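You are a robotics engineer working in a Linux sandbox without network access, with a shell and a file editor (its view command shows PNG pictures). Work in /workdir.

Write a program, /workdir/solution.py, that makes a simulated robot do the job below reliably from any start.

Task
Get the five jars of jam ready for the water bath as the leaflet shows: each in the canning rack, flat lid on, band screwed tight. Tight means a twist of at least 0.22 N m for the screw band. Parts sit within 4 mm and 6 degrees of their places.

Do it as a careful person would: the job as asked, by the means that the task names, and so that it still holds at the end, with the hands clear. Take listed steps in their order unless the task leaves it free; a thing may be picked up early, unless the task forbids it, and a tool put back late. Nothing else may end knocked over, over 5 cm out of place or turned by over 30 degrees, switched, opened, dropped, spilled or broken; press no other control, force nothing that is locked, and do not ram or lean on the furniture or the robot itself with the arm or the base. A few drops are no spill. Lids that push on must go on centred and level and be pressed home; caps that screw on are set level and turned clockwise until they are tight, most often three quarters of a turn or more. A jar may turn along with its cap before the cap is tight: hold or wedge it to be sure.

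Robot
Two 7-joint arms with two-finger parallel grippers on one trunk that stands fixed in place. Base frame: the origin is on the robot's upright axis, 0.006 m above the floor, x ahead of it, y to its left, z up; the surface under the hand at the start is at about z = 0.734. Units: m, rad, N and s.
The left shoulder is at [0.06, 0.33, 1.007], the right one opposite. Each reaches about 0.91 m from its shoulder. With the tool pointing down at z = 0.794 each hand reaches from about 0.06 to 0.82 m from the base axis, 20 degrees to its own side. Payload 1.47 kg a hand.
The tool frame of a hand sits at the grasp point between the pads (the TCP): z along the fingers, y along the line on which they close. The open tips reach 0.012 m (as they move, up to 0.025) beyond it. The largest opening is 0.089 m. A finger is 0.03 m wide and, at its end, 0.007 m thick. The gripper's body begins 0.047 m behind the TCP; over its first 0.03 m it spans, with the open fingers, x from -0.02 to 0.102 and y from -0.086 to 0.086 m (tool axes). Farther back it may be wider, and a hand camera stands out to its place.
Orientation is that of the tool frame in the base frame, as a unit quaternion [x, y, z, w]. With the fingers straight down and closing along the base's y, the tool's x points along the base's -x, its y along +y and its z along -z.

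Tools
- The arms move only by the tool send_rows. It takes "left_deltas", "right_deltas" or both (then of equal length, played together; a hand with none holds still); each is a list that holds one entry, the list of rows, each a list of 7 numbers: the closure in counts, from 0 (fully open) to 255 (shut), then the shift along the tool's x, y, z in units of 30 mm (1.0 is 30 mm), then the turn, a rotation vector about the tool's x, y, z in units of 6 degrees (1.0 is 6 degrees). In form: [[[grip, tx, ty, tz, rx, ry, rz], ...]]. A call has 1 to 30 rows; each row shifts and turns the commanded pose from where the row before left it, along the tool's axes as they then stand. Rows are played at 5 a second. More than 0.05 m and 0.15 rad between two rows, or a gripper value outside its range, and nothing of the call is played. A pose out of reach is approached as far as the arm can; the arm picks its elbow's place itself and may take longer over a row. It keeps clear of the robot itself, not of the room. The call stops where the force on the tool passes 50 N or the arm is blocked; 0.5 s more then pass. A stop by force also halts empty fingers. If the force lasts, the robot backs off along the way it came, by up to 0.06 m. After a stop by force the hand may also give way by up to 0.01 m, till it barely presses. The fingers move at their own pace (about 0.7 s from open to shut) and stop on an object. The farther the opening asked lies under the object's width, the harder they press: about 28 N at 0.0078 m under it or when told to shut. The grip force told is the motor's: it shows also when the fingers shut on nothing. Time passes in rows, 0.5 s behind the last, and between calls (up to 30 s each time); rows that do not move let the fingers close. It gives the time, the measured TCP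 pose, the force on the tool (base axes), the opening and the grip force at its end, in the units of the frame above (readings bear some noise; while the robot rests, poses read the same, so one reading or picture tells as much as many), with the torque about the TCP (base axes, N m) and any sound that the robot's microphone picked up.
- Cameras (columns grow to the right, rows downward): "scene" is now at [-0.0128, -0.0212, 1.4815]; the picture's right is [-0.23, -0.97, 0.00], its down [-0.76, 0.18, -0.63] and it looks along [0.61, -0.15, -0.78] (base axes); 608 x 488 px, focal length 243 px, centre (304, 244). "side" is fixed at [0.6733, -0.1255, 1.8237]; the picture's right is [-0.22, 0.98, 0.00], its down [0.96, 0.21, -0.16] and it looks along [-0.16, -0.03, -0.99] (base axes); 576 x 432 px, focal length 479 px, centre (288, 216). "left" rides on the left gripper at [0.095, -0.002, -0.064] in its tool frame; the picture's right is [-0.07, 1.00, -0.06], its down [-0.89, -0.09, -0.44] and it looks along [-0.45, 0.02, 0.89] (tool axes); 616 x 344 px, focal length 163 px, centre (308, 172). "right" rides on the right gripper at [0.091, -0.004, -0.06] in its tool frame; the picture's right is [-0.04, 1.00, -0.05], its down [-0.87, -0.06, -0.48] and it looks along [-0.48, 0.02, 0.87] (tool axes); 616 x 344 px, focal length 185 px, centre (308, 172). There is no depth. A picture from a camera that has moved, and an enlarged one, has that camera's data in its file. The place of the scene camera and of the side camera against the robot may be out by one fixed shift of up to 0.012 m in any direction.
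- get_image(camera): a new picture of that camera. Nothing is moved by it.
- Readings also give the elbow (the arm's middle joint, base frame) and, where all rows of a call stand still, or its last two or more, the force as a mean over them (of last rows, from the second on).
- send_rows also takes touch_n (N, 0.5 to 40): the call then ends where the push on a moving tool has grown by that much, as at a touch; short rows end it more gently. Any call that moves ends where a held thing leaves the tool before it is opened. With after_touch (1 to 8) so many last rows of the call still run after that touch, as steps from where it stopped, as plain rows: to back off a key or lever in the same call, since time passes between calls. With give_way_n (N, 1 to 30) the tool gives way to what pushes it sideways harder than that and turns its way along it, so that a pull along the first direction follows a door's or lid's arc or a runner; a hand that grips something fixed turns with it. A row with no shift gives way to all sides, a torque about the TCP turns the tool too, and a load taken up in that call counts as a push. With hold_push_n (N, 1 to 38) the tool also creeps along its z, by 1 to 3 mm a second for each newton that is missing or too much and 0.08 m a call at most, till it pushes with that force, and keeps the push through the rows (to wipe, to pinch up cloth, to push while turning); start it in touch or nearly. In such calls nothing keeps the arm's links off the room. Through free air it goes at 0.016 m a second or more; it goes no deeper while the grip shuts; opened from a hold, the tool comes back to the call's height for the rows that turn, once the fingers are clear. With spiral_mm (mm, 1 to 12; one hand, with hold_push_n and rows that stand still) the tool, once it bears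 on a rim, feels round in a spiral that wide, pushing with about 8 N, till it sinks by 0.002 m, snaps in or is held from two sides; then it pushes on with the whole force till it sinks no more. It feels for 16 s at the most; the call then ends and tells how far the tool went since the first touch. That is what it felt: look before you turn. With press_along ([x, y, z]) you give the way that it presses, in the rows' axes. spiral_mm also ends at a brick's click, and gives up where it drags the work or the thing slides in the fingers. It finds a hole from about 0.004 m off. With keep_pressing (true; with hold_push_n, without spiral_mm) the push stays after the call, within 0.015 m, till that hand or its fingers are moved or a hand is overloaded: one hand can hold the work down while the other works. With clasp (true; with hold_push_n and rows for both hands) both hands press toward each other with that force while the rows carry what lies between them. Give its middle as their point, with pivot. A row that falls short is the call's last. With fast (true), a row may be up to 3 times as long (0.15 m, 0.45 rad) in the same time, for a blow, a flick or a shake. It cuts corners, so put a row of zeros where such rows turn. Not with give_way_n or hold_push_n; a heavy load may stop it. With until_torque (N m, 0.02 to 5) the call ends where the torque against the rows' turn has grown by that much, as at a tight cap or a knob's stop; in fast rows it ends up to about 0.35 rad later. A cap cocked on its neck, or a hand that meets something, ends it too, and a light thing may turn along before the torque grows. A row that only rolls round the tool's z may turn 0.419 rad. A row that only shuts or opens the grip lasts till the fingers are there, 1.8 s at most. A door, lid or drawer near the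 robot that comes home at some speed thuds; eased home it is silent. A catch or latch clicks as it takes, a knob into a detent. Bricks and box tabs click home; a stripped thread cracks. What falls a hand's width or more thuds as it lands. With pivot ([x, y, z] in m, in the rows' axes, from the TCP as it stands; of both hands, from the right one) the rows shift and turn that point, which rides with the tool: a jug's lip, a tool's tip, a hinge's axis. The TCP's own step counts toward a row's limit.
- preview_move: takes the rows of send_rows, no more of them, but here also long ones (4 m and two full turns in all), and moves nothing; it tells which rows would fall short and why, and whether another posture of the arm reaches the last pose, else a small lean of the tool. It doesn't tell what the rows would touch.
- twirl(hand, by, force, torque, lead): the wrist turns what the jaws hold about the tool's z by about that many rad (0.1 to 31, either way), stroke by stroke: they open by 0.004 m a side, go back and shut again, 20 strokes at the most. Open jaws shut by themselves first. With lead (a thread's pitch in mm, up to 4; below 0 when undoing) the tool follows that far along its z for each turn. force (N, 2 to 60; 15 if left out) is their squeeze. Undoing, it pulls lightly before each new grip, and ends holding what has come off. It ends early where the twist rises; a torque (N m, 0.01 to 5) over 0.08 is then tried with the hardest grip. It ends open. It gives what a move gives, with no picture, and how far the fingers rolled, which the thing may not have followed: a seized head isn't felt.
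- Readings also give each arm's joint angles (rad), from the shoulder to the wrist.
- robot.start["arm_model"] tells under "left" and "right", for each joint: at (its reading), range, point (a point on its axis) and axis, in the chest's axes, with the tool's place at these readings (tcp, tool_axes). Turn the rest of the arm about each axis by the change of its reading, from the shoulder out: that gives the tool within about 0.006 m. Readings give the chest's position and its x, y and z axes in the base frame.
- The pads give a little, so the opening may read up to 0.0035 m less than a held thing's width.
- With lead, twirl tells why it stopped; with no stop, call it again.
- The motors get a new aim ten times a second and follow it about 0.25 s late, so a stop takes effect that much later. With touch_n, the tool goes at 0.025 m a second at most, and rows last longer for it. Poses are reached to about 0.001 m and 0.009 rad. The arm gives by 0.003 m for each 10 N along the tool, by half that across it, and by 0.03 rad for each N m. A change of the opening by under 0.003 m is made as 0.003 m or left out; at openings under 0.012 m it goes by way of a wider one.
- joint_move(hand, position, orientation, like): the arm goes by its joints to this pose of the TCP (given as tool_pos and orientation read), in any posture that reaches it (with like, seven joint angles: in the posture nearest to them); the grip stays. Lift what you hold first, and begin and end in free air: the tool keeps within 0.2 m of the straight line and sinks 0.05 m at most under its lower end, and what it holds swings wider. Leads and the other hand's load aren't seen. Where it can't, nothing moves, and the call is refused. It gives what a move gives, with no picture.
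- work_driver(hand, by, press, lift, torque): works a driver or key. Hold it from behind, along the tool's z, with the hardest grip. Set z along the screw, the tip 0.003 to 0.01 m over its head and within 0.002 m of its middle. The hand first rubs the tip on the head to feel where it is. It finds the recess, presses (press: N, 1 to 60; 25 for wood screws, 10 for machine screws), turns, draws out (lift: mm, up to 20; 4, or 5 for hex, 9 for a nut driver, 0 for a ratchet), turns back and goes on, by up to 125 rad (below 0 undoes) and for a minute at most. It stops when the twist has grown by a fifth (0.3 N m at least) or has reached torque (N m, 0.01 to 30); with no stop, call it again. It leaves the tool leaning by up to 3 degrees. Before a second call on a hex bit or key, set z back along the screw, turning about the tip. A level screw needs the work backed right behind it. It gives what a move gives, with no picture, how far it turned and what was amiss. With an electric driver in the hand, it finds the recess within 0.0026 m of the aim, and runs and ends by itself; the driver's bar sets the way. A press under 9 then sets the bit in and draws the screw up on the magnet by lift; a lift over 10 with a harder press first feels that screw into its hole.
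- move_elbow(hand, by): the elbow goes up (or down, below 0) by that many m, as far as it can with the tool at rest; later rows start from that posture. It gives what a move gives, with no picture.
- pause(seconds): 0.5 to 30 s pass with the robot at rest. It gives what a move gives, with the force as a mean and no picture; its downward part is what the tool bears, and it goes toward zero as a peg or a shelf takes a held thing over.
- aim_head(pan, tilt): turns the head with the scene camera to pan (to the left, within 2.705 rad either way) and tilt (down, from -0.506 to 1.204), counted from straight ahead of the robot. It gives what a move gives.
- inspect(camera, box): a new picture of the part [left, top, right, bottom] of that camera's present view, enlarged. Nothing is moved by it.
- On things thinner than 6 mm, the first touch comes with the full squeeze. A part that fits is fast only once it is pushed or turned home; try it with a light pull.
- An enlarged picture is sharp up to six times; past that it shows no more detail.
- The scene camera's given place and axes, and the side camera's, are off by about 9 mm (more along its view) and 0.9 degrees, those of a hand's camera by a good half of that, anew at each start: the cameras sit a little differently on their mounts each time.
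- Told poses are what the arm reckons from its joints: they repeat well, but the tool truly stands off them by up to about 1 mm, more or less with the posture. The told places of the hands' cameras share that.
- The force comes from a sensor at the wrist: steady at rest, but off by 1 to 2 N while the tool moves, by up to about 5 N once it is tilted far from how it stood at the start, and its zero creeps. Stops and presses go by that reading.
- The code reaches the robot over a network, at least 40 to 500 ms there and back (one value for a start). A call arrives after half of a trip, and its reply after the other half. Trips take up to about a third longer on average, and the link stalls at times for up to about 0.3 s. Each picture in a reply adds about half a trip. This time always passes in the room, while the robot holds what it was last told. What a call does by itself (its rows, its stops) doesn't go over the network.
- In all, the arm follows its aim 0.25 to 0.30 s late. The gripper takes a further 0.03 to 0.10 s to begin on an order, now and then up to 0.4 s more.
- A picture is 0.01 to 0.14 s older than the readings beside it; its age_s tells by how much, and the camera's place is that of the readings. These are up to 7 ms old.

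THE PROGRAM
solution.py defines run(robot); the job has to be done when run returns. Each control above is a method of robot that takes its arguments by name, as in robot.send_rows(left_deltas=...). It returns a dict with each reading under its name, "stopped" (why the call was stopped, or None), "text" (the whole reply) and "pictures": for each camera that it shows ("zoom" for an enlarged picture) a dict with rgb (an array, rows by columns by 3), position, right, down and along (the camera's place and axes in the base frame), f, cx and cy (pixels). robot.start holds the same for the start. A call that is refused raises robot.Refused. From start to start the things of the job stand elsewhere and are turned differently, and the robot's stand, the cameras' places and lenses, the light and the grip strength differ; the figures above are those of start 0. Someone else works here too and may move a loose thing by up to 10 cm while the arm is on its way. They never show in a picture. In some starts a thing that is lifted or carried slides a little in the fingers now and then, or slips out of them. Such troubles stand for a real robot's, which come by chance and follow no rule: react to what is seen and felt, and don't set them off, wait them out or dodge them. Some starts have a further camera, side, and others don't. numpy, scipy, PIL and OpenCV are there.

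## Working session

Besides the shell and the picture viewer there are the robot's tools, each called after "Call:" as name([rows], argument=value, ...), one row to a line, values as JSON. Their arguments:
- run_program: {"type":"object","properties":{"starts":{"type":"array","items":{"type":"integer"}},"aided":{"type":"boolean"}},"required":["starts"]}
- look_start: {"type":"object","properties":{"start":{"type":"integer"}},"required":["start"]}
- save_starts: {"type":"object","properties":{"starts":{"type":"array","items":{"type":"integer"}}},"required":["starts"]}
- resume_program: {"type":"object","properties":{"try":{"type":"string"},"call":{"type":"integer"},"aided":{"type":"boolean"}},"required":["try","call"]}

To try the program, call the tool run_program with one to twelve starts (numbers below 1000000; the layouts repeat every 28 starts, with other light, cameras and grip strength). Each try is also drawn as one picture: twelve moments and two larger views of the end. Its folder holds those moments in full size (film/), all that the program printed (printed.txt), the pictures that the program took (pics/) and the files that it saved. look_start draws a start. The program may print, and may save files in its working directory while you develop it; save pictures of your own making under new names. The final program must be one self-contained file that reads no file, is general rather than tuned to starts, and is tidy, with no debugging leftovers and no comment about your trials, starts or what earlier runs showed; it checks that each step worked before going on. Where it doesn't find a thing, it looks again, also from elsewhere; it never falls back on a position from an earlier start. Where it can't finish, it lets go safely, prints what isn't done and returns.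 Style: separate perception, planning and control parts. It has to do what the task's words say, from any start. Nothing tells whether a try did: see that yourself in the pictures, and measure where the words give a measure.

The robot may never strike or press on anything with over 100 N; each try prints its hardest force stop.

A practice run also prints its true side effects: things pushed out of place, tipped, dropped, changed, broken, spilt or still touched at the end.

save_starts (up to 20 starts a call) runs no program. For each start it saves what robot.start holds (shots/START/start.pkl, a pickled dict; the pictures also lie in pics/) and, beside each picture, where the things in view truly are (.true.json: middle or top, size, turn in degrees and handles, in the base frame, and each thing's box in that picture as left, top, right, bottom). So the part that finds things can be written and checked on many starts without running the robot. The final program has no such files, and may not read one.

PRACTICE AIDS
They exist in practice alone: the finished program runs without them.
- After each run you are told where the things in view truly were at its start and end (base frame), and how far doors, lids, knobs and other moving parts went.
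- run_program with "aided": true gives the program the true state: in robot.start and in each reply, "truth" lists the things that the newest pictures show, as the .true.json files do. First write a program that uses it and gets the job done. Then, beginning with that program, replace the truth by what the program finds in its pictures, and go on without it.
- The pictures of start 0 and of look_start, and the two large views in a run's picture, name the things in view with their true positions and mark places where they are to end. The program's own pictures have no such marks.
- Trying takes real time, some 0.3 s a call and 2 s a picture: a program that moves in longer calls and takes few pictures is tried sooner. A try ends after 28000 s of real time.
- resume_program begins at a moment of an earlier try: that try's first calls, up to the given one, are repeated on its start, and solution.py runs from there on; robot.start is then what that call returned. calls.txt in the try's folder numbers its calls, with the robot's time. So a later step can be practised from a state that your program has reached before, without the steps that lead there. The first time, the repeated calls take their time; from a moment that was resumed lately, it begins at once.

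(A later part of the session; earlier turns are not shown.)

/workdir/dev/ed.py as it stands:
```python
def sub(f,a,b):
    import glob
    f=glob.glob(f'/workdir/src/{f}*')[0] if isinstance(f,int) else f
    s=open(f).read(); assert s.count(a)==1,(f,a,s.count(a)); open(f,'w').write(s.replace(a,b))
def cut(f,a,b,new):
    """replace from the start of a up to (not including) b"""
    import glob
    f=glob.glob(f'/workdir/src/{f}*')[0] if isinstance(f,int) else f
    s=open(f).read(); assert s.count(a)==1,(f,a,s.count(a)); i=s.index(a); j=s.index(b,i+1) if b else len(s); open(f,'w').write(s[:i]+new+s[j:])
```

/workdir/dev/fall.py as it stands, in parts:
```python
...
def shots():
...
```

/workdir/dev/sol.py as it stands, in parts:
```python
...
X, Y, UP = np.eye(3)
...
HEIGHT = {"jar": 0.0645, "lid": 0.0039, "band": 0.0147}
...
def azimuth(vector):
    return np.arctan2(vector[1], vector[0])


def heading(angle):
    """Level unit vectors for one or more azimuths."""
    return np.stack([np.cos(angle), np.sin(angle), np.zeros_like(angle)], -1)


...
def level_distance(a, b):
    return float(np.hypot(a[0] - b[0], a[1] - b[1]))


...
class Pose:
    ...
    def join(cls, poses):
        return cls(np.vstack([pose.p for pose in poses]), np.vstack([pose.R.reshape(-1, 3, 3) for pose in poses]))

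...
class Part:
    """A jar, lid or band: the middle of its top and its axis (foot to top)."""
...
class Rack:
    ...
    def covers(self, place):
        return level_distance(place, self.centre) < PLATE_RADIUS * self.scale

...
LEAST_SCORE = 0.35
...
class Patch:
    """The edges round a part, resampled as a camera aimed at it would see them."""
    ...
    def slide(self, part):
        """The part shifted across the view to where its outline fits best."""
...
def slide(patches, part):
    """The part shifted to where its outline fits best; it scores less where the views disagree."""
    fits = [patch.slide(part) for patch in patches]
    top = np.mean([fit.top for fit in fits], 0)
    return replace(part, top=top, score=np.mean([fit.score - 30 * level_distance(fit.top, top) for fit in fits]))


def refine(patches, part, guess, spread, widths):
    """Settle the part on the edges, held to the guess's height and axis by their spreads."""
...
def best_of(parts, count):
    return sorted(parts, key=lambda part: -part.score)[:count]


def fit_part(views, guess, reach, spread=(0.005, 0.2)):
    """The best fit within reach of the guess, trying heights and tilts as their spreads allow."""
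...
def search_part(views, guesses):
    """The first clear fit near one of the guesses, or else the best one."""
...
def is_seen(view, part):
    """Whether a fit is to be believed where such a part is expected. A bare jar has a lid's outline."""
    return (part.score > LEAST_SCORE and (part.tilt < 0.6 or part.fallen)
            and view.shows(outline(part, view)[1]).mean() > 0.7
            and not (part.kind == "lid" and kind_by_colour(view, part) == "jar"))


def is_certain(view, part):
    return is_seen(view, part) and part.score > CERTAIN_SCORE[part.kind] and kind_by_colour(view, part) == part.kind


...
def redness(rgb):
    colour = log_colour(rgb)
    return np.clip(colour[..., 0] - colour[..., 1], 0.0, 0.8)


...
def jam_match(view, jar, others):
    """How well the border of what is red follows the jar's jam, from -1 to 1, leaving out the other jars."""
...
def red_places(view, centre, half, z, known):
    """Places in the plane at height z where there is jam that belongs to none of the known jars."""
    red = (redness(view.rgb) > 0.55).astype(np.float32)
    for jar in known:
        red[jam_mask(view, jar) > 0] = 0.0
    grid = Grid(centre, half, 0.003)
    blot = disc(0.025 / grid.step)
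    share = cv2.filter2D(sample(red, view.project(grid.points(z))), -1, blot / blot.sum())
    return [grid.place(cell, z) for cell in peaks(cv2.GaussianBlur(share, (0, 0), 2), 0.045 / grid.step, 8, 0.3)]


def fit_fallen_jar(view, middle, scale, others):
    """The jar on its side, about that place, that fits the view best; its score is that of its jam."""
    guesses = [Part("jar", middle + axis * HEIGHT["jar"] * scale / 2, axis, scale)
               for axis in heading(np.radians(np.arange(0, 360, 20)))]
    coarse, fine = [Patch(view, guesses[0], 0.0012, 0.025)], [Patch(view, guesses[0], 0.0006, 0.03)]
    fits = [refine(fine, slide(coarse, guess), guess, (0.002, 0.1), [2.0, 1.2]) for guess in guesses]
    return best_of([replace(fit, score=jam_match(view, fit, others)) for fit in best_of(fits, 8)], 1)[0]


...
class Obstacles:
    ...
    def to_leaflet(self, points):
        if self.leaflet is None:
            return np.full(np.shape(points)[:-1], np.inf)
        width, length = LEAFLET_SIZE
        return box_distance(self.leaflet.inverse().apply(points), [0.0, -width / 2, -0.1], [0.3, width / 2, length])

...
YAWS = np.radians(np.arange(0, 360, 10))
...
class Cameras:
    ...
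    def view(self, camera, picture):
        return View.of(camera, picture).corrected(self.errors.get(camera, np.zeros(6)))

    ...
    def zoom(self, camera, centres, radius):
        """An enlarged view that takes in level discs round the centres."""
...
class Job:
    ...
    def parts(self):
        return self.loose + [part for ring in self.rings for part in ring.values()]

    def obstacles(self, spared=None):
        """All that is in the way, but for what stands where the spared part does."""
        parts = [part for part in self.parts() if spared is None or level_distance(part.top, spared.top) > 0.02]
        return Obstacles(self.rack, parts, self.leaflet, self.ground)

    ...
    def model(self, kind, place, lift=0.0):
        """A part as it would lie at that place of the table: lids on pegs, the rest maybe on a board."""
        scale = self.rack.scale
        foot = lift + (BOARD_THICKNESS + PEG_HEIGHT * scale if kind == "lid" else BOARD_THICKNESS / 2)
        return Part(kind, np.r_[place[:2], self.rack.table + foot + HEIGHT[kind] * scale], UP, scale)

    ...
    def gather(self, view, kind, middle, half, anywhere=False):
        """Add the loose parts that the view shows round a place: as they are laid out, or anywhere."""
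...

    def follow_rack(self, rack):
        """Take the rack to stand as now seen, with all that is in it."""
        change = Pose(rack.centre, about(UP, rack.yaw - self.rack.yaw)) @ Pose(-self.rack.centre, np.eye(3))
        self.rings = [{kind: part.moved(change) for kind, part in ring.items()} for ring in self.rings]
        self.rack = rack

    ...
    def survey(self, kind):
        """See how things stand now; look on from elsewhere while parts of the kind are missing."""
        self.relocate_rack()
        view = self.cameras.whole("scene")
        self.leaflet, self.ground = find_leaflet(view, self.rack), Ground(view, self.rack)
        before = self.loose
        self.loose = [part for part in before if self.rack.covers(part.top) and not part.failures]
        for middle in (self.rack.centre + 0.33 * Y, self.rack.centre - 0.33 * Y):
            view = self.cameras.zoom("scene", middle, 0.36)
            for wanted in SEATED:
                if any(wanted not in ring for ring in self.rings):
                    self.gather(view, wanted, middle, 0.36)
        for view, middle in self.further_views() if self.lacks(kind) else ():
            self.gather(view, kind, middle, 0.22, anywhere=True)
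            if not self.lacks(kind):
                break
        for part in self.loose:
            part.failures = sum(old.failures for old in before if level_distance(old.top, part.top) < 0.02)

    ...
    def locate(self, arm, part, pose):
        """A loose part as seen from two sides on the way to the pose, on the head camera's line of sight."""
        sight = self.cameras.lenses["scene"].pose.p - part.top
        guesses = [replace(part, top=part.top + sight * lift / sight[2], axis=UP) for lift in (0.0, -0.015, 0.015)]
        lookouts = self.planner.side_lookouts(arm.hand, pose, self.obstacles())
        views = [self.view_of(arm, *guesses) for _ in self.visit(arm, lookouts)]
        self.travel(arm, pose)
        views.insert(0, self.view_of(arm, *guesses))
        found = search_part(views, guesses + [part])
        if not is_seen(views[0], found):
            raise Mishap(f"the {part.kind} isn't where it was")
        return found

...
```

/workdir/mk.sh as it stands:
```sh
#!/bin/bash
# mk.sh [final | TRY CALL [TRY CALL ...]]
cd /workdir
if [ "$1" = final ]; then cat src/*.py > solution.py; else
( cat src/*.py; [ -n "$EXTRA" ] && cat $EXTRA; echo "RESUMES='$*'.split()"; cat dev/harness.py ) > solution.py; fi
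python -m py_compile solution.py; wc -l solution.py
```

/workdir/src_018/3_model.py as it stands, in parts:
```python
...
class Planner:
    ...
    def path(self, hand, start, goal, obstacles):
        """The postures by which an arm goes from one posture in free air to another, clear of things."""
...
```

```bash
cd /workdir && cat src/4_control.py; cat dev/harness.py; cat dev/x_lay.py; cat dev/x_jars.py; cat dev/fall.py; cat dev/ed.py
```

```text
# =============================================================================
# Control
# =============================================================================

GRIP_OPENINGS = [0.0, 0.0104, 0.0187, 0.0367, 0.054, 0.072, 0.0889]
SHUT = 255
GRIP_COUNTS = [SHUT, 225, 200, 150, 100, 50, 0]
ROW_SHIFT, ROW_TURN = 0.03, np.radians(6)
ARM_GIVE, WRIST_GIVE = 0.0003, 0.05


class Arm:
    """One arm with its hand: its latest readings and the moves made of rows."""

    def __init__(self, robot, hand, kinematics, readings):
        self.robot, self.hand, self.kinematics, self.readings = robot, hand, kinematics, readings
        self.closure = 0

    def read(self, name):
        return np.array(self.readings[f"{self.hand}_{name}"], float)

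    @property
    def pose(self):
        return Pose(self.read("tool_pos"), Rotation.from_quat(self.read("orientation")).as_matrix())

    @property
    def posture(self):
        return self.read("joint angles")

    @property
    def roll(self):
        return self.posture[6]

    @property
    def holding(self):
        return self.closure == SHUT and self.read("opening") > 0.002

    def take_in(self, reply):
        """Note a move's readings; True if it ended at a touch, or as open fingers came away from something."""
        self.readings.update(reply)
        reason = reply["stopped"]
        if reason and "asked" not in reason and (self.closure == SHUT or "left the tool" not in reason):
            raise Mishap(reason)
        if "out of reach" in reply["text"]:
            raise Mishap(f"the {self.hand} hand fell short")
        return bool(reason)

    def go(self, posture, pose=None, splits=2):
        """Go by the joints to a posture, or to the pose next to it; by halves if the whole way is refused."""
        pose = self.kinematics.forward(posture[None])[0][0] if pose is None else pose
        try:
            self.take_in(self.robot.joint_move(hand=self.hand, position=pose.p.tolist(), like=posture.tolist(),
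                                               orientation=Rotation.from_matrix(np.array(pose.R)).as_quat().tolist()))
        except self.robot.Refused as refusal:
            if not splits:
                raise NoWay(f"the {self.hand} hand can't go on: {refusal}") from refusal
            self.go((self.posture + posture) / 2, None, splits - 1)
            self.go(posture, pose, splits - 1)

    def play(self, motions, **options):
        rows = [[self.closure, *map(float, motion)] for motion in motions]
        calls = [{f"{self.hand}_deltas": [rows[first:first + 30]]} for first in range(0, len(rows), 30)]
        return any(self.take_in(self.robot.send_rows(**call, **options)) for call in calls)

    def follow(self, poses, rest=1, **options):
        steps = Pose.join([self.pose, poses[:-1]]).inverse() @ poses
        motions = np.c_[steps.p / ROW_SHIFT, rotvec(steps.R) / ROW_TURN]
        return self.play(np.vstack([motions, np.zeros((rest, 6))]), **options)

    def move(self, goal, step=0.02):
        for _ in range(3):
            if not self.follow(between(self.pose, goal, step)):
                break

    def feel(self, goal, step=0.005, force=3.0):
        """Go toward the goal until something is touched twice at one place; True if so."""
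        touched = np.full(3, np.inf)
        for _ in range(8):
            if not self.follow(between(self.pose, goal, step), rest=0, touch_n=force):
                return False
            if np.linalg.norm(self.pose.p - touched) < 0.002 or np.linalg.norm(self.pose.p - goal.p) < 0.004:
                break
            touched, step = self.pose.p, min(step, 0.002)
        return True

    def approach(self, goal):
        if self.feel(goal, force=4.0):
            raise Mishap(f"the {self.hand} hand met something on its way")

    def settle(self, goal):
        """Take out what a longer move has left of the way to the goal."""
        for _ in range(2):
            rest = self.pose.inverse() @ goal
            if np.linalg.norm(rest.p) > 0.0005 or np.linalg.norm(rotvec(rest.R)) > 0.012:
                self.move(goal)

    def rise(self, height):
        if self.pose.p[2] < height - 0.005:
            self.move(self.pose.shifted(UP * (height - self.pose.p[2])), 0.015)

    def grip(self, opening):
        closure = int(round(np.interp(opening, GRIP_OPENINGS, GRIP_COUNTS)))
        if closure != self.closure:
            self.closure = closure
            self.play(np.zeros((1, 6)))

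    def swing(self, centre, angle, step=TURN_STEP, **options):
        """Turn about the vertical through the centre, clockwise if the angle is above 0."""
        angles = np.linspace(0, -angle, int(np.ceil(abs(angle) / step)) + 1)[1:]
        return self.follow(self.pose.swung(centre, angles), **options)

    def load(self, point):
        """The force on the hand, and its moment about the point."""
        force = self.read("contact_force")
        return np.array([force, self.read("torque") + np.cross(self.pose.p - point, force)])

    def bear_down(self, point, forces, unloaded):
        """Push straight down on the point with the edges of both fingertips, with each force in turn; keep the last."""
        attitude, along = self.pose.R, heading(azimuth(self.pose.R[:, 2]))
        for force in forces:
            push, moment = self.load(point) - unloaded
            attitude = turn(along * (moment @ along) * WRIST_GIVE) @ attitude
            goal = Pose(self.pose.p + push * LEVEL * ARM_GIVE, attitude)
            self.follow(goal[None], rest=3, keep_pressing=True, **self.pressing(-force * attitude[:, 0]))

    def pressing(self, push):
        """The options of a call that keeps up that push, if there is any."""
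        force = float(np.linalg.norm(push))
        return {"hold_push_n": force, "press_along": (self.pose.R.T @ unit(push)).tolist()} if force else {}


class Cameras:
    """Takes pictures and corrects them for the cameras' mounting errors."""

    def __init__(self, robot, arms):
        self.robot, self.arms = robot, arms
        views = {name: View.of(name, robot.start["pictures"][name]) for name in ("scene", *HANDS)}
        self.lenses = {**views, **{hand: replace(views[hand], pose=arms[hand].pose.inverse() @ views[hand].pose)
                                   for hand in HANDS}}
        self.errors = {}

    def view(self, camera, picture):
        return View.of(camera, picture).corrected(self.errors.get(camera, np.zeros(6)))

    def whole(self, camera):
        return self.view(camera, self.robot.get_image(camera=camera)["pictures"][camera])

    def zoom(self, camera, centres, radius):
        """An enlarged view that takes in level discs round the centres."""
        lens = self.lenses[camera]
        if camera in HANDS:
            lens = replace(lens, pose=self.arms[camera].pose @ lens.pose)
        rims = np.reshape(centres, (-1, 1, 3)) + radius * heading(YAWS)
        pixels = np.clip(lens.project(rims.reshape(-1, 3)), 0, lens.size)
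        if np.ptp(pixels, axis=0).min() < 8:
            return self.whole(camera)
        box = [int(value) for value in (*pixels.min(0), *pixels.max(0))]
        return self.view(camera, self.robot.inspect(camera=camera, box=box)["pictures"]["zoom"])

    def aim_head(self, point):
        way = point - self.lenses["scene"].pose.p
        self.robot.aim_head(pan=float(azimuth(way)), tilt=float(min(-np.arcsin(unit(way)[2]), 1.2)))
        self.lenses["scene"] = self.whole("scene")


# ======== development harness (not part of the final program) ========
import os, pickle, sys, time, traceback
np.set_printoptions(precision=1, suppress=True, linewidth=200)
_NAMES = {'canning jar': 'jar', 'screw band': 'band', 'flat lid': 'lid', 'canning rack': 'rack'}
_out = []
def _p(*a):
    _out.append(' '.join(str(x) for x in a))
def _stack():
    return '>'.join(f.name for f in traceback.extract_stack()[:-2] if f.name in vars(Job) or f.name in vars(Arm)).replace('attempt>','').replace('work>','').replace('serve_all>','').replace('serve_next>','').replace('>follow','').replace('>play','')
class _Robot:
    def __init__(s, r):
        s.r, s.n, s.truth, s.Refused, s.start = r, 0, None, r.Refused, r.start
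    def __getattr__(s, name):
        def call(**kw):
            t = time.time()
            try: rep = getattr(s.r, name)(**kw)
            except s.Refused as e:
                _p('   REFUSED #%d' % s.n, _stack(), e, np.round(kw.get('like', 0), 2).tolist()); raise
            s.n += 1
            if rep.get('truth'): s.truth = rep['truth']
            if name not in ('inspect', 'get_image', 'preview_move'):
                h = kw.get('hand') or ('left' if 'left_deltas' in kw else 'right')
                o = {k: v for k, v in kw.items() if 'deltas' not in k and k not in ('press_along', 'pivot', 'keep_pressing', 'like', 'position', 'orientation', 'hand')}
                n = len(kw[h + '_deltas'][0]) if name == 'send_rows' else name
                _p('#%d t%.0f' % (s.n, rep['time']), h[0], _stack(), n, o or '', rep[h + '_tool_pos'], 'F', rep[h + '_contact_force'], 'T', rep[h + '_torque'], 'R', np.degrees(np.arcsin(np.clip(Rotation.from_quat(rep[h + "_orientation"]).as_matrix()[2, :2], -1, 1))), 'o', rep[h + '_opening'], rep[h + '_grip_force'], 'q', np.array(rep[h + '_joint angles']),
                   ('OTHER F %s T %s' % (rep[OTHER[h] + '_contact_force'], rep[OTHER[h] + '_torque'])) if np.linalg.norm(rep[OTHER[h] + '_contact_force']) > 4 else '',
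                   'STOP:' + rep['stopped'].replace('the force on the tool changed by as much as was asked', 'TOUCH')[:160] if rep['stopped'] else '', [(k, v) for k, v in rep.items() if k not in s.start and k not in ('stopped', 'text', 'truth') and 'joints allow' not in k and not k.startswith('stopped') and 'mean' not in k] or '')
            return rep
        return call
_run, _checks = run, []
def run(robot):
    R = _Robot(robot); t0 = time.time()
    def nearest(kind, p):
        ts = [t for t in R.truth or [] if _NAMES.get(t['name']) == kind]
        return min(ts, key=lambda t: np.linalg.norm(t['centre'] - p)) if ts else None
    def traced(fit):
      def traced_fit(views, guess, *a, **k):
        part = fit(views, guess, *a, **k)
        if sys._getframe(1).f_code.co_name not in ('find_parts', 'track_part', 'search_part'):
            t = nearest(part.kind, part.middle)
            vs = [replace(v, rgb=cv2.imencode('.jpg', v.rgb[..., ::-1], [cv2.IMWRITE_JPEG_QUALITY, 97])[1]) for v in (views if isinstance(views, list) else [views])]
            g = guess[0] if isinstance(guess, list) else guess
            _checks.append(dict(n=R.n, at=_stack(), view=vs[0], more=vs[1:], guess=g, guesses=guess, args=a, part=part, truth=R.truth))
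            _p('   #%d fit' % R.n, _stack(), part.kind, (part.top * 1000), 'moved', (part.top - g.top) * 1000, 'tilt %.1f score %.2f' % (np.degrees(part.tilt), part.score), kind_by_colour(views[0] if isinstance(views, list) else views, part),
               '| ERR %s tilt %d yaw %d jar %s' % ((part.middle - t['centre']) * 1000, t['tilt'], t['yaw'], nearest('jar', part.middle) and nearest('jar', part.middle)['yaw']) if t else '')
        return part
      return traced_fit
    for name in ('fit_part', 'track_part', 'search_part'): globals()[name] = traced(globals()[name])
    init, attempt, follow, survey = Job.__init__, Job.attempt, Job.follow_rack, Job.survey
    keys = ('rack', 'leaflet', 'ground', 'loose', 'rings', 'twists', 'stands')
    def plain(x):
        if isinstance(x, (Rack, Part, Pose, Ground, Grid, View)): return ('@', type(x).__name__, plain(vars(x)))
        if isinstance(x, dict): return {k: plain(v) for k, v in x.items()}
        if isinstance(x, list): return [plain(v) for v in x]
        return x
    def rich(x):
        if isinstance(x, tuple) and len(x) == 3 and isinstance(x[0], str) and x[0] == '@':
            o = object.__new__(globals()[x[1]]); vars(o).update(rich(x[2])); return o
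        if isinstance(x, dict): return {k: rich(v) for k, v in x.items()}
        if isinstance(x, list): return [rich(v) for v in x]
        return x
    points = {}
    RESUME = None
    if RESUMES:
        opts = [(r, int(n), pickle.load(open('/workdir/runs/%s/points.pkl' % r, 'rb'))) for r, n in zip(RESUMES[::2], RESUMES[1::2])]
        *RESUME, saved = min(opts, key=lambda o: abs(o[2][o[1]]['readings']['time'] - robot.start['time']) + 1e3 * sum(np.abs(np.subtract(o[2][o[1]]['readings'][h + '_joint angles'], robot.start[h + '_joint angles'])).sum() for h in HANDS))
        print('resumed', RESUME)
        R.start, R.n = saved['start'], RESUME[1]
    points['start'] = R.start
    def traced_init(s, r):
        init(s, r)
        if RESUME:
            state = rich(saved[RESUME[1]])
            vars(s).update(state['job']); s.twists = [t if isinstance(t, list) else [] for t in s.twists]; s.cameras.errors = state['errors']; s.arms['left'].readings.update(state['readings'])
            for h in HANDS: s.arms[h].closure = state['closure'][h]
    def traced_attempt(s, step, *a):
        points[R.n] = pickle.loads(pickle.dumps(plain(dict(job={k: getattr(s, k) for k in keys}, errors=s.cameras.errors, closure={h: s.arms[h].closure for h in HANDS}, readings={k: v for k, v in s.arms['left'].readings.items() if k != 'pictures'}))))
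        _p('== POINT', R.n, step.__name__, a, 'real %.0f' % (time.time() - t0))
        def inner(*a):
            try: step(*a)
            except s.troubles as e:
                _p('!! TROUBLE #%d' % R.n, e); raise
        return attempt(s, inner, *a)
    def traced_follow(s, rack):
        t = nearest('rack', rack.centre)
        _p('   #%d rack' % R.n, rack.centre * 1000, 'moved', (rack.centre - s.rack.centre) * 1000, 'dyaw %.1f s %.3f' % (np.degrees(rack.yaw - s.rack.yaw), rack.scale), '| ERR %s %.1f' % (np.r_[(rack.centre - t['centre'])[:2], rack.table - t['foot_top_z'][0]] * 1000, (np.degrees(rack.yaw) - 90 - t['yaw'] + 36) % 72 - 36) if t else '')
        follow(s, rack)
    def traced_survey(s, *a):
        survey(s, *a)
        _p('   survey', [(p.kind, *np.round(p.top[:2], 3).tolist(), round(np.degrees(p.tilt)), round(p.score, 2)) for p in s.loose])
    stroke, press_and_turn, rel0, line = Job.stroke, Job.press_and_turn, {}, []
    def rel(arm, top):
        if not R.start.get('truth'): return np.nan
        R.inspect(camera=arm.hand, box=[250, 100, 370, 300]); o = []
        for k in ('band', 'jar'):
            t = nearest(k, top); o.append(t['yaw'] if t and level_distance(t['centre'], top) < .025 else np.nan)
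        return (o[1] - o[0]) % 360
    def traced_stroke(s, arm, twist, *a):
        ts = stroke(s, arm, twist, *a)
        line.append(('%s T %2d %2d %2d' % ('plain' if not a else 'wedge' if a[0][:2].any() else 'push', *(100 * np.array(ts))), rel(arm, twist.band.top)))
        t = nearest('band', twist.band.top); s._off = t and 1000 * (t['centre'] - twist.band.top) @ np.array([twist.along, np.cross(UP, twist.along)]).T
        return ts
    def traced_press(s, ring, twist, force):
        if ring not in rel0 or not s.twists[ring] and np.isnan(rel0[ring]): rel0[ring] = rel(s.arms[twist.hand], twist.band.top)
        line.clear(); k = len(s.twists[ring]); s._off = None; before = s.rings[ring]['band'].top
        try: press_and_turn(s, ring, twist, force)
        finally: _p('   X ring', ring, 'k', k, 'N %.0f' % force, *['%s r %.0f |' % (a, (r - rel0[ring] + 90) % 360 - 90) for a, r in line], 'off', s._off, 'slid %.1f' % (1000 * (s.rings[ring]['band'].top - before) @ np.cross(UP, twist.along)))
    Job.stroke, Job.press_and_turn = traced_stroke, traced_press
    Job.__init__, Job.attempt, Job.follow_rack, Job.survey = traced_init, traced_attempt, traced_follow, traced_survey
    try:
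        _run(R)
    except Exception:
        print(traceback.format_exc()[-1500:])
    open('trace.txt', 'w').write('\n'.join(_out) + '\n')
    pickle.dump(points, open('points.pkl', 'wb')); pickle.dump(plain(_checks), open('checks.pkl', 'wb'))
    print('calls', R.n, 'real %.0f' % (time.time() - t0))

_shots = []
def _shot(self, view, tag):
    _shots.append(dict(tag=tag, camera=view.camera, rgb=cv2.imencode('.jpg', view.rgb[..., ::-1], [cv2.IMWRITE_JPEG_QUALITY, 98])[1], p=np.array(view.pose.p), R=np.array(view.pose.R), f=view.f, centre=view.centre,
                       truth=self.cameras.robot.truth, rack=(self.rack.centre, self.rack.yaw, self.rack.scale), laid=[(p.top, p.axis) for p in self.loose if p.fallen], held=self.held and [getattr(self.held.moved(self.arms[view.camera].pose), k) for k in ('top', 'axis')]))
def _lay(self, k):
    rng = np.random.default_rng(int(self.rack.centre[0] * 1e5) + k)
    jars = sorted([p for p in self.loose if p.kind == 'jar' and not p.fallen and not p.failures], key=lambda p: -min(level_distance(p.top, o.top) for o in self.parts() if o is not p))
    jar = jars[0]; jar.failures += 1
    n = len(list(holds_of(jar)))
    for az in rng.uniform(0, 2 * np.pi, 8):
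        mid = np.r_[jar.middle[:2], self.ground.height(jar.middle) + jar.radius]
        lying = replace(jar, top=mid + heading(az) * jar.height / 2, axis=heading(az))
        plan = self.planner.transfer([jar], [lying], lambda _: self.obstacles(jar), None)
        if plan: break
    else: raise Mishap('no plan')
    arm = self.take_arm(plan[0]); _p('   Y lay', jar.top, np.degrees(az), plan[3])
    self.pick(arm, jar, plan[3]); self.loose.remove(jar)
    _shot(self, self.view_of(arm, self.held.moved(arm.pose)), 'heldup')
    pose = self.planner.best_pose(arm.hand, [lying], [(self.held.frame.inverse(), 0.0)], SNUG, self.obstacles(), arm.roll)
    self.travel(arm, self.above(pose))
    _shot(self, self.view_of(arm, self.held.moved(arm.pose)), 'held')
    arm.feel(pose.shifted(-0.012 * UP), 0.003)
    lying = self.held.moved(arm.pose); self.loose.append(lying); self.held = None
    arm.grip(2 * jar.radius + WIDE)
    _shot(self, self.view_of(arm, lying), 'grasp')
    arm.rise(arm.pose.p[2] + 0.06); _shot(self, self.view_of(arm, lying), 'clear')
    arm.rise(self.rack.table + CARRY_HEIGHT); _shot(self, self.view_of(arm, lying), 'above')
    for _ in self.visit(arm, self.planner.lookouts(arm.hand, lying.middle, self.obstacles(), SECOND_LOOKS)):
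        _shot(self, self.cameras.zoom(arm.hand, lying.middle, 0.08), 'look')
    self.park(*HANDS)
    _shot(self, self.cameras.zoom('scene', lying.middle, 0.08), 'closer')
def _work(self):
    self.attempt(self.calibrate); self.attempt(self.survey, 'jar'); self.attempt(self.serve_next, 'jar')
    for k in range(4):
        if sum(p.fallen for p in self.loose) < 2: self.attempt(lambda: _lay(self, k))
    _shot(self, self.cameras.zoom('scene', self.rack.centre + 0.33 * Y, 0.36), 'wide')
    self.attempt(self.relocate_rack)
    import pickle; pickle.dump(_shots, open('shots.pkl', 'wb'))
Job.work = _work
Job.report = lambda self: None

def _work(self):
    self.serve_all("jar"); self.park(*HANDS)
_work.__name__ = 'work'; Job.work = _work; Job.report = lambda s: print([list(r) for r in s.rings])
from un import *
def shots():
    out=[]
    for f in sorted(glob.glob('/workdir/runs/037_*/shots.pkl')):
        for s in pickle.load(open(f,'rb')):
            v=View(s['camera'],np.ascontiguousarray(cv2.imdecode(s['rgb'],1)[...,::-1]),Pose(s['p'],s['R']),s['f'],s['centre']); rack=Rack(*s['rack'])
            for top,axis in ([s['held']] if s['held'] else s['laid'] if s['tag']=='wide' else s['laid'][-1:]):
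                g=Part('jar',top,axis,rack.scale)
                ts=[t for t in s['truth'] if t['name']=='canning jar']
                t=min(ts,key=lambda t:np.linalg.norm(t['centre']-g.middle))
                if t['tilt']<60: continue
                a=heading(np.radians(t['yaw']+90)); a=a*np.sign(a@axis); T=np.radians(t['tilt']); a=a*np.sin(T)+UP*np.cos(T)
                out.append((f.split('/')[-2][9:]+s['tag'],v,g,Part('jar',t['centre']+a*g.height/2,a,rack.scale),rack))
    return out
def sub(f,a,b):
    import glob
    f=glob.glob(f'/workdir/src/{f}*')[0] if isinstance(f,int) else f
    s=open(f).read(); assert s.count(a)==1,(f,a,s.count(a)); open(f,'w').write(s.replace(a,b))
def cut(f,a,b,new):
    """replace from the start of a up to (not including) b"""
    import glob
    f=glob.glob(f'/workdir/src/{f}*')[0] if isinstance(f,int) else f
    s=open(f).read(); assert s.count(a)==1,(f,a,s.count(a)); i=s.index(a); j=s.index(b,i+1) if b else len(s); open(f,'w').write(s[:i]+new+s[j:])
```

```bash
cd /workdir && for d in runs/036_start* runs/037_start*; do echo -n "$d "; grep -m1 "  survey" $d/trace.txt | grep -o "('jar'[^)]*)" | awk -F, '{printf "%s", $5}' ; echo; done; grep "survey \[" runs/036_start23/trace.txt | head -5 | sed "s/('\(lid\|band\)'[^)]*),* *//g"; for s in 1 4 7 9 12; do grep POINT runs/037_start$s/trace.txt | tail -1; done; cat dev/un.py; ls dev; nproc
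```

```text
runs/036_start18 
runs/036_start19 
runs/036_start20 
runs/036_start21 
runs/036_start22 
runs/036_start23 
runs/036_start24 
runs/036_start25 
runs/036_start26 
runs/036_start27 
runs/037_start1  0.69) 0.64) 0.67) 0.66) 0.65)
runs/037_start12  0.72) 0.7) 0.62) 0.61) 0.61)
runs/037_start4  0.72) 0.59) 0.65) 0.62) 0.61)
runs/037_start7  0.58) 0.6) 0.57) 0.6) 0.62)
runs/037_start9  0.7) 0.68) 0.6) 0.63) 0.59)
== POINT 147 relocate_rack () real 222
== POINT 149 relocate_rack () real 227
== POINT 136 relocate_rack () real 201
== POINT 136 relocate_rack () real 208
== POINT 133 relocate_rack () real 195
from lib import *
import json,os
class Run:
    def __init__(s,name):
        s.d=f'/workdir/runs/{name}/pics/'
        s.files={int(os.path.basename(f).split('_')[0]):f for f in glob.glob(s.d+'*.png')}
        s.f={h:json.load(open(s.d+f'000_{h}.json'))['f'] for h in HANDS}
        c=f'/workdir/runs/{name}/cal.pkl'
        if os.path.exists(c):
            r,s.errors=pickle.load(open(c,'rb')); s.rack=Rack(*r); return
        s.errors={}
        ns=sorted(s.files); w=[n for n in ns if n and 'scene' in s.files[n]]
        v=s.view(w[0]-1); z=TABLE_GUESS+PLATE_THICKNESS
        first=None
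        for place in rack_candidates(s.view(ns[1]),z):
            if v.shows(v.project(place)): first=first or sight_rack(v,Rack(place,0.,1.),np.arange(0.86,1.2,0.02),0.05)
        hs=[n for n in ns if w[0]<n<w[1] and s.view(n,'left').camera!='scene']
        gap=int(np.argmax(np.diff(hs)[2:-2]))+3 if len(hs)!=10 else 5
        S=[first]+[sight_rack(s.view(n,'left' if k<gap else 'right'),first.rack,np.arange(0.9,1.11,0.02),0.045) for k,n in enumerate(hs)]
        S=[x for x in S if x]; rack,s.errors=calibrate(S,first.rack)
        s.rack=find_rings([x.view.corrected(s.errors[x.view.camera]) for x in S],rack)
        pickle.dump(((s.rack.centre,s.rack.yaw,s.rack.scale),s.errors),open(c,'wb'))
    def view(s,n,hand=None):
        p=json.load(open(s.files[n][:-3]+'json')); p['rgb']=cv2.imread(s.files[n])[...,::-1]
        cam='scene' if p['position'][2]>1.3 else hand
        return View.of(cam,p).corrected(s.errors.get(cam,np.zeros(6)))
ab.py
ab2.py
ab3.py
at.py
base.py
cal.pkl
e1.py
e2.py
e3.py
e4.py
e5.py
e6.py
e7.py
e8.py
ed.py
fall.py
fits.pkl
grid.py
harness.py
haz.py
jam.py
lib.py
lid3.py
lidyaw.py
play.py
press.py
qstat.py
r1.py
rackmove.py
rels.py
show.py
slides.py
sol.py
steps.py
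strokes.py
t.py
t_cand.py
t_fit.py
t_gap.py
t_held.py
t_leaf.py
t_map.py
t_plan.py
t_rack.py
t_ref.py
t_res.py
t_ring.py
t_ring2.py
t_stereo.py
t_survey.py
t_tex.py
t_twist.py
t_twist2.py
total.py
total2.py
un.py
v1.py
v2.py
v3.py
x_ab.py
x_bypass.py
x_clean.py
x_dither.py
x_jars.py
x_lay.py
x_top.py
x_torque.py
x_unlock.py
x_wedge.py
yaws.py
2grep: runs/036_start18/trace.txt: No such file or directory
grep: runs/036_start19/trace.txt: No such file or directory
grep: runs/036_start20/trace.txt: No such file or directory
grep: runs/036_start21/trace.txt: No such file or directory
grep: runs/036_start22/trace.txt: No such file or directory
grep: runs/036_start23/trace.txt: No such file or directory
grep: runs/036_start24/trace.txt: No such file or directory
grep: runs/036_start25/trace.txt: No such file or directory
grep: runs/036_start26/trace.txt: No such file or directory
grep: runs/036_start27/trace.txt: No such file or directory
grep: runs/036_start23/trace.txt: No such file or directory
```

```bash
cd /workdir && cat runs/03[0-5]_start*/trace.txt | grep "  survey" | grep -o "('jar'[^)]*)" | awk -F, '{print $5+0}' | sort -n | uniq -c | tr '\n' ';'; echo; cat dev/lib.py; cat runs/036_start23/printed.txt | head -30; grep -n "inspect\|get_image" runs/036_start23/calls.txt | sed -n 1,3p; ls runs | tail -40 | tr '\n' ' '; df -h /workdir | tail -1
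```

```text
      1 0.38;      1 0.39;      1 0.47;      1 0.49;      1 0.5;      2 0.51;      5 0.52;      1 0.53;      2 0.54;      2 0.55;      4 0.56;      7 0.57;      9 0.58;     15 0.59;     20 0.6;     14 0.61;     18 0.62;     16 0.63;     15 0.64;     25 0.65;     16 0.66;      6 0.67;      3 0.68;      4 0.69;     14 0.7;      5 0.71;      7 0.72;      1 0.73;
import glob,pickle,time,sys
src=''.join(open(f).read() for f in sorted(glob.glob('/workdir/src/*.py')))
open('/workdir/dev/sol.py','w').write(src)
sys.path.insert(0,'/workdir/dev')
from sol import *
import sol
np.set_printoptions(precision=2,suppress=True,linewidth=200)
def montage(ims,cols,name='m'):
    H=max(i.shape[0] for i in ims); W=max(i.shape[1] for i in ims); out=[]
    for i in ims:
        o=np.zeros((H,W,3),np.uint8); o[:i.shape[0],:i.shape[1]]=i if i.ndim==3 else i[...,None]; out.append(o)
    while len(out)%cols: out.append(np.zeros_like(out[0]))
    cv2.imwrite(f'/workdir/pics/{name}.png',np.vstack([np.hstack(out[i:i+cols]) for i in range(0,len(out),cols)])[:,:,::-1])
NAMES={'canning jar':'jar','screw band':'band','flat lid':'lid'}
def draw(v,part,txt='',px=220):
    a=v.aimed(part.middle,0.05,0.1/px); im=a.rgb.copy()
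    for u in outline(part,a)[1]: cv2.circle(im,tuple(int(x) for x in np.round(u*8)),6,(0,255,0),-1,cv2.LINE_AA,3)
    cv2.putText(im,'%s %.2f T%.0f'%(txt,part.score,np.degrees(part.tilt)),(2,12),0,.4,(255,255,0))
    return im
def rich(x):
    if isinstance(x, tuple) and len(x) == 3 and isinstance(x[0], str) and x[0] == '@':
        o = object.__new__(getattr(sol,x[1])); vars(o).update(rich(x[2]))
        if x[1]=='View' and o.rgb.ndim<3: o.rgb=np.ascontiguousarray(cv2.imdecode(o.rgb,1)[...,::-1])
        return o
    if isinstance(x, dict): return {k: rich(v) for k, v in x.items()}
    if isinstance(x, list): return [rich(v) for v in x]
    return x
def rundir(r):
    g=sorted(glob.glob(f'/workdir/runs/{r}*')); return g[0] if f'/workdir/runs/{r}' not in g else f'/workdir/runs/{r}'
def checks(r): return rich(pickle.load(open(rundir(r)+'/checks.pkl','rb')))
class FakeRobot:
    class Refused(Exception): pass
    def __init__(s,start): s.start=start
def job_at(r,n):
    P=pickle.load(open(rundir(r)+'/points.pkl','rb'))
    n=max(k for k in P if k!='start' and k<=n); st=rich(P[n])
    J=Job(FakeRobot(P['start'])); vars(J).update(st['job']); J.cameras.errors=st['errors']; J.arms['left'].readings.update(st['readings'])
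    return J
Trouble: stopped in row 7 (right hand): the held thing left the tool; the commanded pose is now the measured one
Trouble: the jar isn't where it was
Trouble: the fingers don't get down beside the jar
Trouble: the jar isn't where it was
Trouble: the fingers don't get down beside the jar
Trouble: the jar isn't where it was
Trouble: the fingers don't get down beside the jar
Trouble: the jar isn't where it was
Trouble: the jar isn't where it was
Trouble: the band isn't where it should be
Ring 1 is ready; its band bore 0.39, 0.31, 0.40, 0.34 N m.
Ring 2 is ready; its band bore 0.34, 0.36, 0.33, 0.36 N m.
Ring 3 is ready; its band bore 0.40, 0.39, 0.38, 0.41 N m.
Ring 4 is ready; its band bore 0.35, 0.41, 0.17, 0.42, 0.30 N m.
Not done: ring 5 lacks its jar, lid, band.
3:3 6.7 s inspect
4:4 7.1 s inspect
5:5 7.8 s inspect
031_start17 031_start3 031_start4 031_start6 031_start8 032_start0 032_start1 032_start12 032_start17 032_start4 032_start6 033_start13 034_start28 034_start30 034_start32 034_start33 034_start34 034_start35 034_start36 034_start38 034_start39 034_start40 034_start42 034_start43 035_start34 036_start18 036_start19 036_start20 036_start21 036_start22 036_start23 036_start24 036_start25 036_start26 036_start27 037_start1 037_start12 037_start4 037_start7 037_start9 /dev/vda        252G   13G   69G  16% /
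```

```bash
cd /workdir && python - <<'E'
import sys; sys.path.insert(0,'/workdir/dev')
from ed import *
sub(2,"redness(view.rgb) > 0.55","redness(view.rgb) > 0.45")
cut(2,"def fit_fallen_jar","\n\n# ====",'''def best_fallen(views, fits, others):
    """The fit that suits both the edges and the jam best: a jar's two ends look much alike."""
    return max(fits, key=lambda fit: fit.score + np.mean([jam_match(view, fit, others) for view in views]))


def fit_fallen_jar(views, middle, axes, scale, others):
    """The jar that lies on its side about that place, nearly along one of the axes."""
    guesses = [Part("jar", middle + axis * HEIGHT["jar"] * scale / 2, axis, scale) for axis in axes]
    coarse = [Patch(view, guesses[0], 0.0012, 0.025) for view in views]
    fine = [Patch(view, guesses[0], 0.0006, 0.03) for view in views]
    fits = [refine(fine, slide(coarse, guess), guess, (0.002, 0.1), [2.0, 1.2]) for guess in guesses]
    return best_fallen(views, best_of(fits, 8), others)
''')
E
cat > dev/t_fall.py <<'E'
from fall import *
S=shots()
i=0
groups=[]
for name,v,g,t,rack in S:
    if 'above' in name: groups.append([name,[v],t,rack,None])
    if 'look' in name: groups[-1][1].append(v)
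    if 'closer' in name: groups[-1][4]=v
ims=[]
for name,vs,t,rack,cl in groups:
    t0=time.time()
    a=fit_fallen_jar([cl],t.middle+[.008,-.006,0],heading(YAWS[::2]),rack.scale,[])
    print(name,len(vs),'scene',(a.middle-t.middle)*1000,'ang %.0f'%np.degrees(np.arccos(a.axis@t.axis)),'%.2f %.2f'%(a.score,jam_match(cl,a,[])),'%.1fs'%(time.time()-t0))
    for sel in (vs[:1],vs[:2],vs[::2]):
        o=[]
        for way in (1,-1):
            b=fit_fallen_jar(sel,a.middle,way*heading(azimuth(t.axis)+np.array([-.2,0.05,.3])),rack.scale,[])
            o.append('%s ang %3.0f e %.2f j %.2f'%((b.middle-t.middle)*1000,np.degrees(np.arccos(b.axis@t.axis)),b.score,np.mean([jam_match(v,b,[]) for v in sel])))
        print('    ',len(sel),' | '.join(o))
E
cd dev && python t_fall.py
```

```text
1above 3 scene [ 1.63 -2.2   0.14] ang 8 0.58 0.41 0.2s
     1 [ 0.9  -3.18 -5.05] ang   4 e 0.58 j 0.55 | [-0.39 -1.12  1.17] ang 173 e 0.41 j 0.54
     2 [ 0.14 -0.64 -1.06] ang   1 e 0.61 j 0.63 | [ 2.05 -3.45 -1.46] ang 172 e 0.43 j 0.58
     2 [ 0.12 -0.35 -1.05] ang   1 e 0.58 j 0.65 | [ 2.29 -3.05 -1.03] ang 173 e 0.43 j 0.57
1above 3 scene [ 1.83 -0.74 -0.24] ang 3 0.49 0.58 0.2s
     1 [-0.47 -1.44 -3.79] ang   2 e 0.55 j 0.45 | [-2.64 -1.33  0.36] ang 179 e 0.40 j 0.64
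     2 [-0.06 -0.53 -0.76] ang   1 e 0.51 j 0.63 | [-1.9  -1.22  0.96] ang 179 e 0.41 j 0.62
     2 [ 0.04 -0.13 -0.52] ang   1 e 0.56 j 0.67 | [-2.26 -1.23  0.69] ang 179 e 0.43 j 0.67
12above 3 scene [-0.57 -0.65  0.84] ang 2 0.63 0.71 0.2s
     1 [ 0.09  0.16 -0.8 ] ang   1 e 0.56 j 0.50 | [0.78 0.48 1.7 ] ang 178 e 0.38 j 0.45
     2 [-0.36 -0.19 -0.28] ang   1 e 0.59 j 0.59 | [1.   1.94 0.69] ang 177 e 0.43 j 0.55
     2 [-0.12  0.13 -0.43] ang   0 e 0.60 j 0.61 | [1.5  2.09 0.62] ang 178 e 0.43 j 0.55
12above 3 scene [-0.52 -1.21 -1.98] ang 176 0.42 0.58 0.2s
     1 [-1.92  0.4  -4.69] ang   4 e 0.48 j 0.46 | [-3.68  0.24  0.95] ang 178 e 0.43 j 0.67
     2 [-0.34 -0.42 -0.61] ang   1 e 0.57 j 0.72 | [-2.97  0.05  0.31] ang 177 e 0.47 j 0.67
     2 [-2.33  0.44 -4.85] ang   1 e 0.49 j 0.57 | [-2.88  0.16  1.28] ang 178 e 0.40 j 0.60
4above 3 scene [ 1.05 -1.24 -1.03] ang 5 0.62 0.50 0.2s
     1 [-1.14  1.99 -5.57] ang   4 e 0.49 j 0.48 | [-2.08  2.43  0.09] ang 172 e 0.36 j 0.62
     2 [ 0.51  0.08 -1.24] ang   7 e 0.49 j 0.58 | [-1.25  2.14  0.16] ang 172 e 0.36 j 0.63
     2 [ 0.57  0.04 -1.76] ang   6 e 0.50 j 0.60 | [-1.01  1.02  0.53] ang 173 e 0.38 j 0.62
4above 3 scene [ 0.16 -0.4   0.17] ang 1 0.58 0.56 0.2s
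     1 [-1.33  1.82 -4.84] ang   2 e 0.54 j 0.48 | [-1.52  3.26 -0.1 ] ang 178 e 0.41 j 0.57
     2 [ 0.47 -0.06 -0.52] ang   0 e 0.55 j 0.57 | [-0.79  2.7   0.55] ang 178 e 0.38 j 0.51
     2 [ 0.12  0.07 -0.9 ] ang   1 e 0.57 j 0.58 | [-0.11  1.37  1.42] ang 179 e 0.44 j 0.54
7above 3 scene [-1.06 -0.19  0.97] ang 4 0.52 0.66 0.2s
     1 [ 4.8  -0.38 -4.73] ang   2 e 0.51 j 0.43 | [ 3.79 -3.24 -0.38] ang 177 e 0.36 j 0.62
     2 [1.4  0.63 0.71] ang   2 e 0.50 j 0.60 | [ 2.13 -2.09  1.08] ang 178 e 0.39 j 0.59
     2 [1.31 0.08 0.25] ang   3 e 0.49 j 0.63 | [ 2.45 -1.82  0.91] ang 178 e 0.41 j 0.60
7above 3 scene [ 0.19 -1.73 -0.06] ang 0 0.64 0.67 0.2s
     1 [ 1.23  1.76 -1.85] ang   1 e 0.45 j 0.57 | [ 0.85  5.19 -0.7 ] ang 179 e 0.41 j 0.52
     2 [ 0.89  0.68 -0.12] ang   1 e 0.45 j 0.57 | [0.75 3.31 0.91] ang 179 e 0.37 j 0.49
     2 [ 0.73  1.31 -1.8 ] ang   0 e 0.51 j 0.60 | [0.78 2.04 1.74] ang 178 e 0.41 j 0.48
9above 3 scene [ 1.62  0.17 -1.47] ang 3 0.57 0.68 0.2s
     1 [-0.73 -0.46 -1.05] ang   2 e 0.58 j 0.63 | [-4.31 -1.08  0.37] ang 177 e 0.43 j 0.63
     2 [-0.4  -0.49 -0.7 ] ang   2 e 0.61 j 0.71 | [-2.67 -1.17  0.13] ang 178 e 0.48 j 0.67
     2 [-0.44 -0.34 -0.59] ang   2 e 0.62 j 0.68 | [-2.33 -1.06  0.16] ang 178 e 0.49 j 0.64
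9above 3 scene [ 0.56  0.39 -0.8 ] ang 3 0.53 0.59 0.2s
     1 [-0.78  2.15 -5.79] ang   2 e 0.41 j 0.48 | [-1.19  2.81  0.26] ang 178 e 0.38 j 0.59
     2 [ 0.9   1.3  -0.64] ang   1 e 0.48 j 0.60 | [-1.    3.02  0.13] ang 178 e 0.39 j 0.51
     2 [ 0.87  1.85 -1.31] ang   1 e 0.48 j 0.61 | [-0.72  2.6   0.39] ang 178 e 0.39 j 0.58
```

```bash
cd /workdir && python - <<'E'
import sys; sys.path.insert(0,'/workdir/dev')
from ed import *
cut(2,"def best_fallen","\n\n# ====",'''def fit_fallen_jar(views, middle, axes, scale):
    """The best few fits of a jar that lies on its side about that place, nearly along one of the axes."""
    guesses = [Part("jar", middle + axis * HEIGHT["jar"] * scale / 2, axis, scale) for axis in axes]
    coarse = [Patch(view, guesses[0], 0.0012, 0.025) for view in views]
    fine = [Patch(view, guesses[0], 0.0006, 0.03) for view in views]
    return best_of([refine(fine, slide(coarse, guess), guess, (0.002, 0.1), [2.0, 1.2]) for guess in guesses], 8)


def standing_or_fallen(view, guess, others):
    """The jar near one that is guessed to stand there, upright or on its side; None if the view shows neither."""
    standing = fit_part([view], guess, 0.02)
    middle = guess.top + UP * (guess.radius - guess.height)
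    fallen = max(fit_fallen_jar([view], middle, heading(np.radians(np.arange(0, 360, 20))), guess.scale),
                 key=lambda fit: fit.score + jam_match(view, fit, others))
    upright, sideways = jam_match(view, standing, others), jam_match(view, fallen, others)
    if is_certain(view, standing) and sideways < upright + 0.1:
        return standing
    return fallen if is_seen(view, fallen) and sideways > max(upright, LEAST_SCORE) else None
''')
sub(5,'''    def follow_rack(self, rack):''','''    def gather_jam(self, view, middle, half):
        """Look closer wherever jam shows but no jar is clearly seen to stand: one may have fallen over."""
        z = self.model("jar", middle).middle[2]
        doubtful = [part for part in self.loose if part.kind == "jar" and part.score < 0.5 and not part.fallen]
        for place in red_places(view, middle, half, z, self.jars(doubtful)):
            if self.rack.covers(place) or self.obstacles().to_leaflet(place) < 0.01:
                continue
            rivals = [part for part in doubtful if level_distance(part.middle, place) < 0.035]
            others = self.jars(rivals)
            jar = standing_or_fallen(self.cameras.zoom("scene", place, 0.08), self.model("jar", place), others)
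            if jar and all(level_distance(jar.middle, other.middle) > 0.04 for other in others):
                self.loose = [part for part in self.loose if part not in rivals] + [jar]

    def follow_rack(self, rack):''')
sub(5,'''    def obstacles(self, spared=None):''','''    def jars(self, but):
        return [part for part in self.parts() if part.kind == "jar" and part not in but]

    def obstacles(self, spared=None):''')
sub(5,'''                    self.gather(view, wanted, middle, 0.36)
''','''                    self.gather(view, wanted, middle, 0.36)
            if kind == "jar":
                self.gather_jam(view, middle, 0.36)
''')
sub(5,'''        guesses = [replace(part, top=part.top + sight * lift / sight[2], axis=UP) for lift in (0.0, -0.015, 0.015)]
''','''        guesses = [replace(part, top=part.top + sight * lift / sight[2], axis=part.axis if part.fallen else UP)
                   for lift in (0.0, -0.015, 0.015)]
''')
sub(5,'''        found = search_part(views, guesses + [part])
''','''        if part.fallen:
            axes = heading(azimuth(part.axis) + np.array([-0.25, 0.0, 0.25]))
            found = fit_fallen_jar(views, part.middle, [*axes, *-axes], part.scale)[0]
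        else:
            found = search_part(views, guesses + [part])
''')
sub(5,"if level_distance(old.top, part.top) < 0.02)","if level_distance(old.middle, part.middle) < 0.02)")
E
EXTRA=dev/x_jars.py ./mk.sh 037_start1 147 037_start4 149 037_start7 136 037_start9 136 037_start12 133; for s in 1 4 7 9 12; do tail -2 runs/037_start$s/calls.txt | tr '\n' ';'; done
```

```text
2067 solution.py
147 243.1 s inspect;148 243.4 s inspect;149 252.7 s inspect;150 253.0 s inspect;136 204.5 s inspect;137 204.6 s inspect;136 229.2 s inspect;137 229.5 s inspect;133 201.0 s inspect;134 201.1 s inspect;
```

Call:
resume_program(try="037_start1", call=147, aided=true)

```text
start 1: the program ran to its end; ended at 522 s after 161 calls; force stops 0; side effects: none; picture: runs/038_start1/film.png
truly, at the start (base frame, m): canning rack middle [0.592, 0.036, 0.772], turned -89.0 degrees; canning jar middle [0.646, 0.357, 0.786], turned 42.0 degrees; flat lid middle [0.652, -0.208, 0.767], turned 78.0 degrees; canning jar middle [0.529, 0.224, 0.786], turned -161.0 degrees; flat lid middle [0.649, -0.289, 0.767], turned -99.0 degrees; canning jar middle [0.517, 0.293, 0.786], turned 138.0 degrees; flat lid middle [0.559, -0.213, 0.767], turned -62.0 degrees; canning jar middle [0.422, 0.058, 0.778], turned -65.0 degrees; flat lid middle [0.555, -0.297, 0.767], turned -76.0 degrees; canning jar middle [0.448, 0.172, 0.783], turned -130.0 degrees; flat lid middle [0.466, -0.207, 0.767], turned -125.0 degrees; screw band middle [0.513, 0.505, 0.753], turned -97.0 degrees; screw band middle [0.411, 0.343, 0.761], turned -126.0 degrees; screw band middle [0.346, 0.431, 0.757], turned 16.0 degrees; screw band middle [0.505, -0.427, 0.758], turned 38.0 degrees; screw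 band middle [0.574, -0.378, 0.761], turned 62.0 degrees
truly, at the end (base frame, m): canning rack middle [0.592, 0.037, 0.772], turned -89.0 degrees; canning jar middle [0.536, -0.007, 0.785], turned 2.0 degrees; flat lid middle [0.652, -0.208, 0.767], turned 78.0 degrees; canning jar middle [0.535, 0.076, 0.785], turned 179.0 degrees; flat lid middle [0.649, -0.289, 0.767], turned -99.0 degrees; canning jar middle [0.615, -0.03, 0.785], turned -178.0 degrees; flat lid middle [0.559, -0.213, 0.767], turned -62.0 degrees; canning jar middle [0.612, 0.106, 0.785], turned -55.0 degrees; flat lid middle [0.555, -0.297, 0.767], turned -76.0 degrees; canning jar middle [0.662, 0.037, 0.785], turned -47.0 degrees; flat lid middle [0.466, -0.207, 0.767], turned -125.0 degrees; screw band middle [0.513, 0.505, 0.753], turned -97.0 degrees; screw band middle [0.41, 0.343, 0.761], turned -126.0 degrees; screw band middle [0.346, 0.431, 0.757], turned 16.0 degrees; screw band middle [0.505, -0.427, 0.758], turned 38.0 degrees; screw band middle [0.574, -0.378, 0.761], turned 62.0 degrees
resumed ['037_start1', 147]
[['jar'], ['jar'], ['jar'], ['jar'], ['jar']]
calls 308 real 261
```

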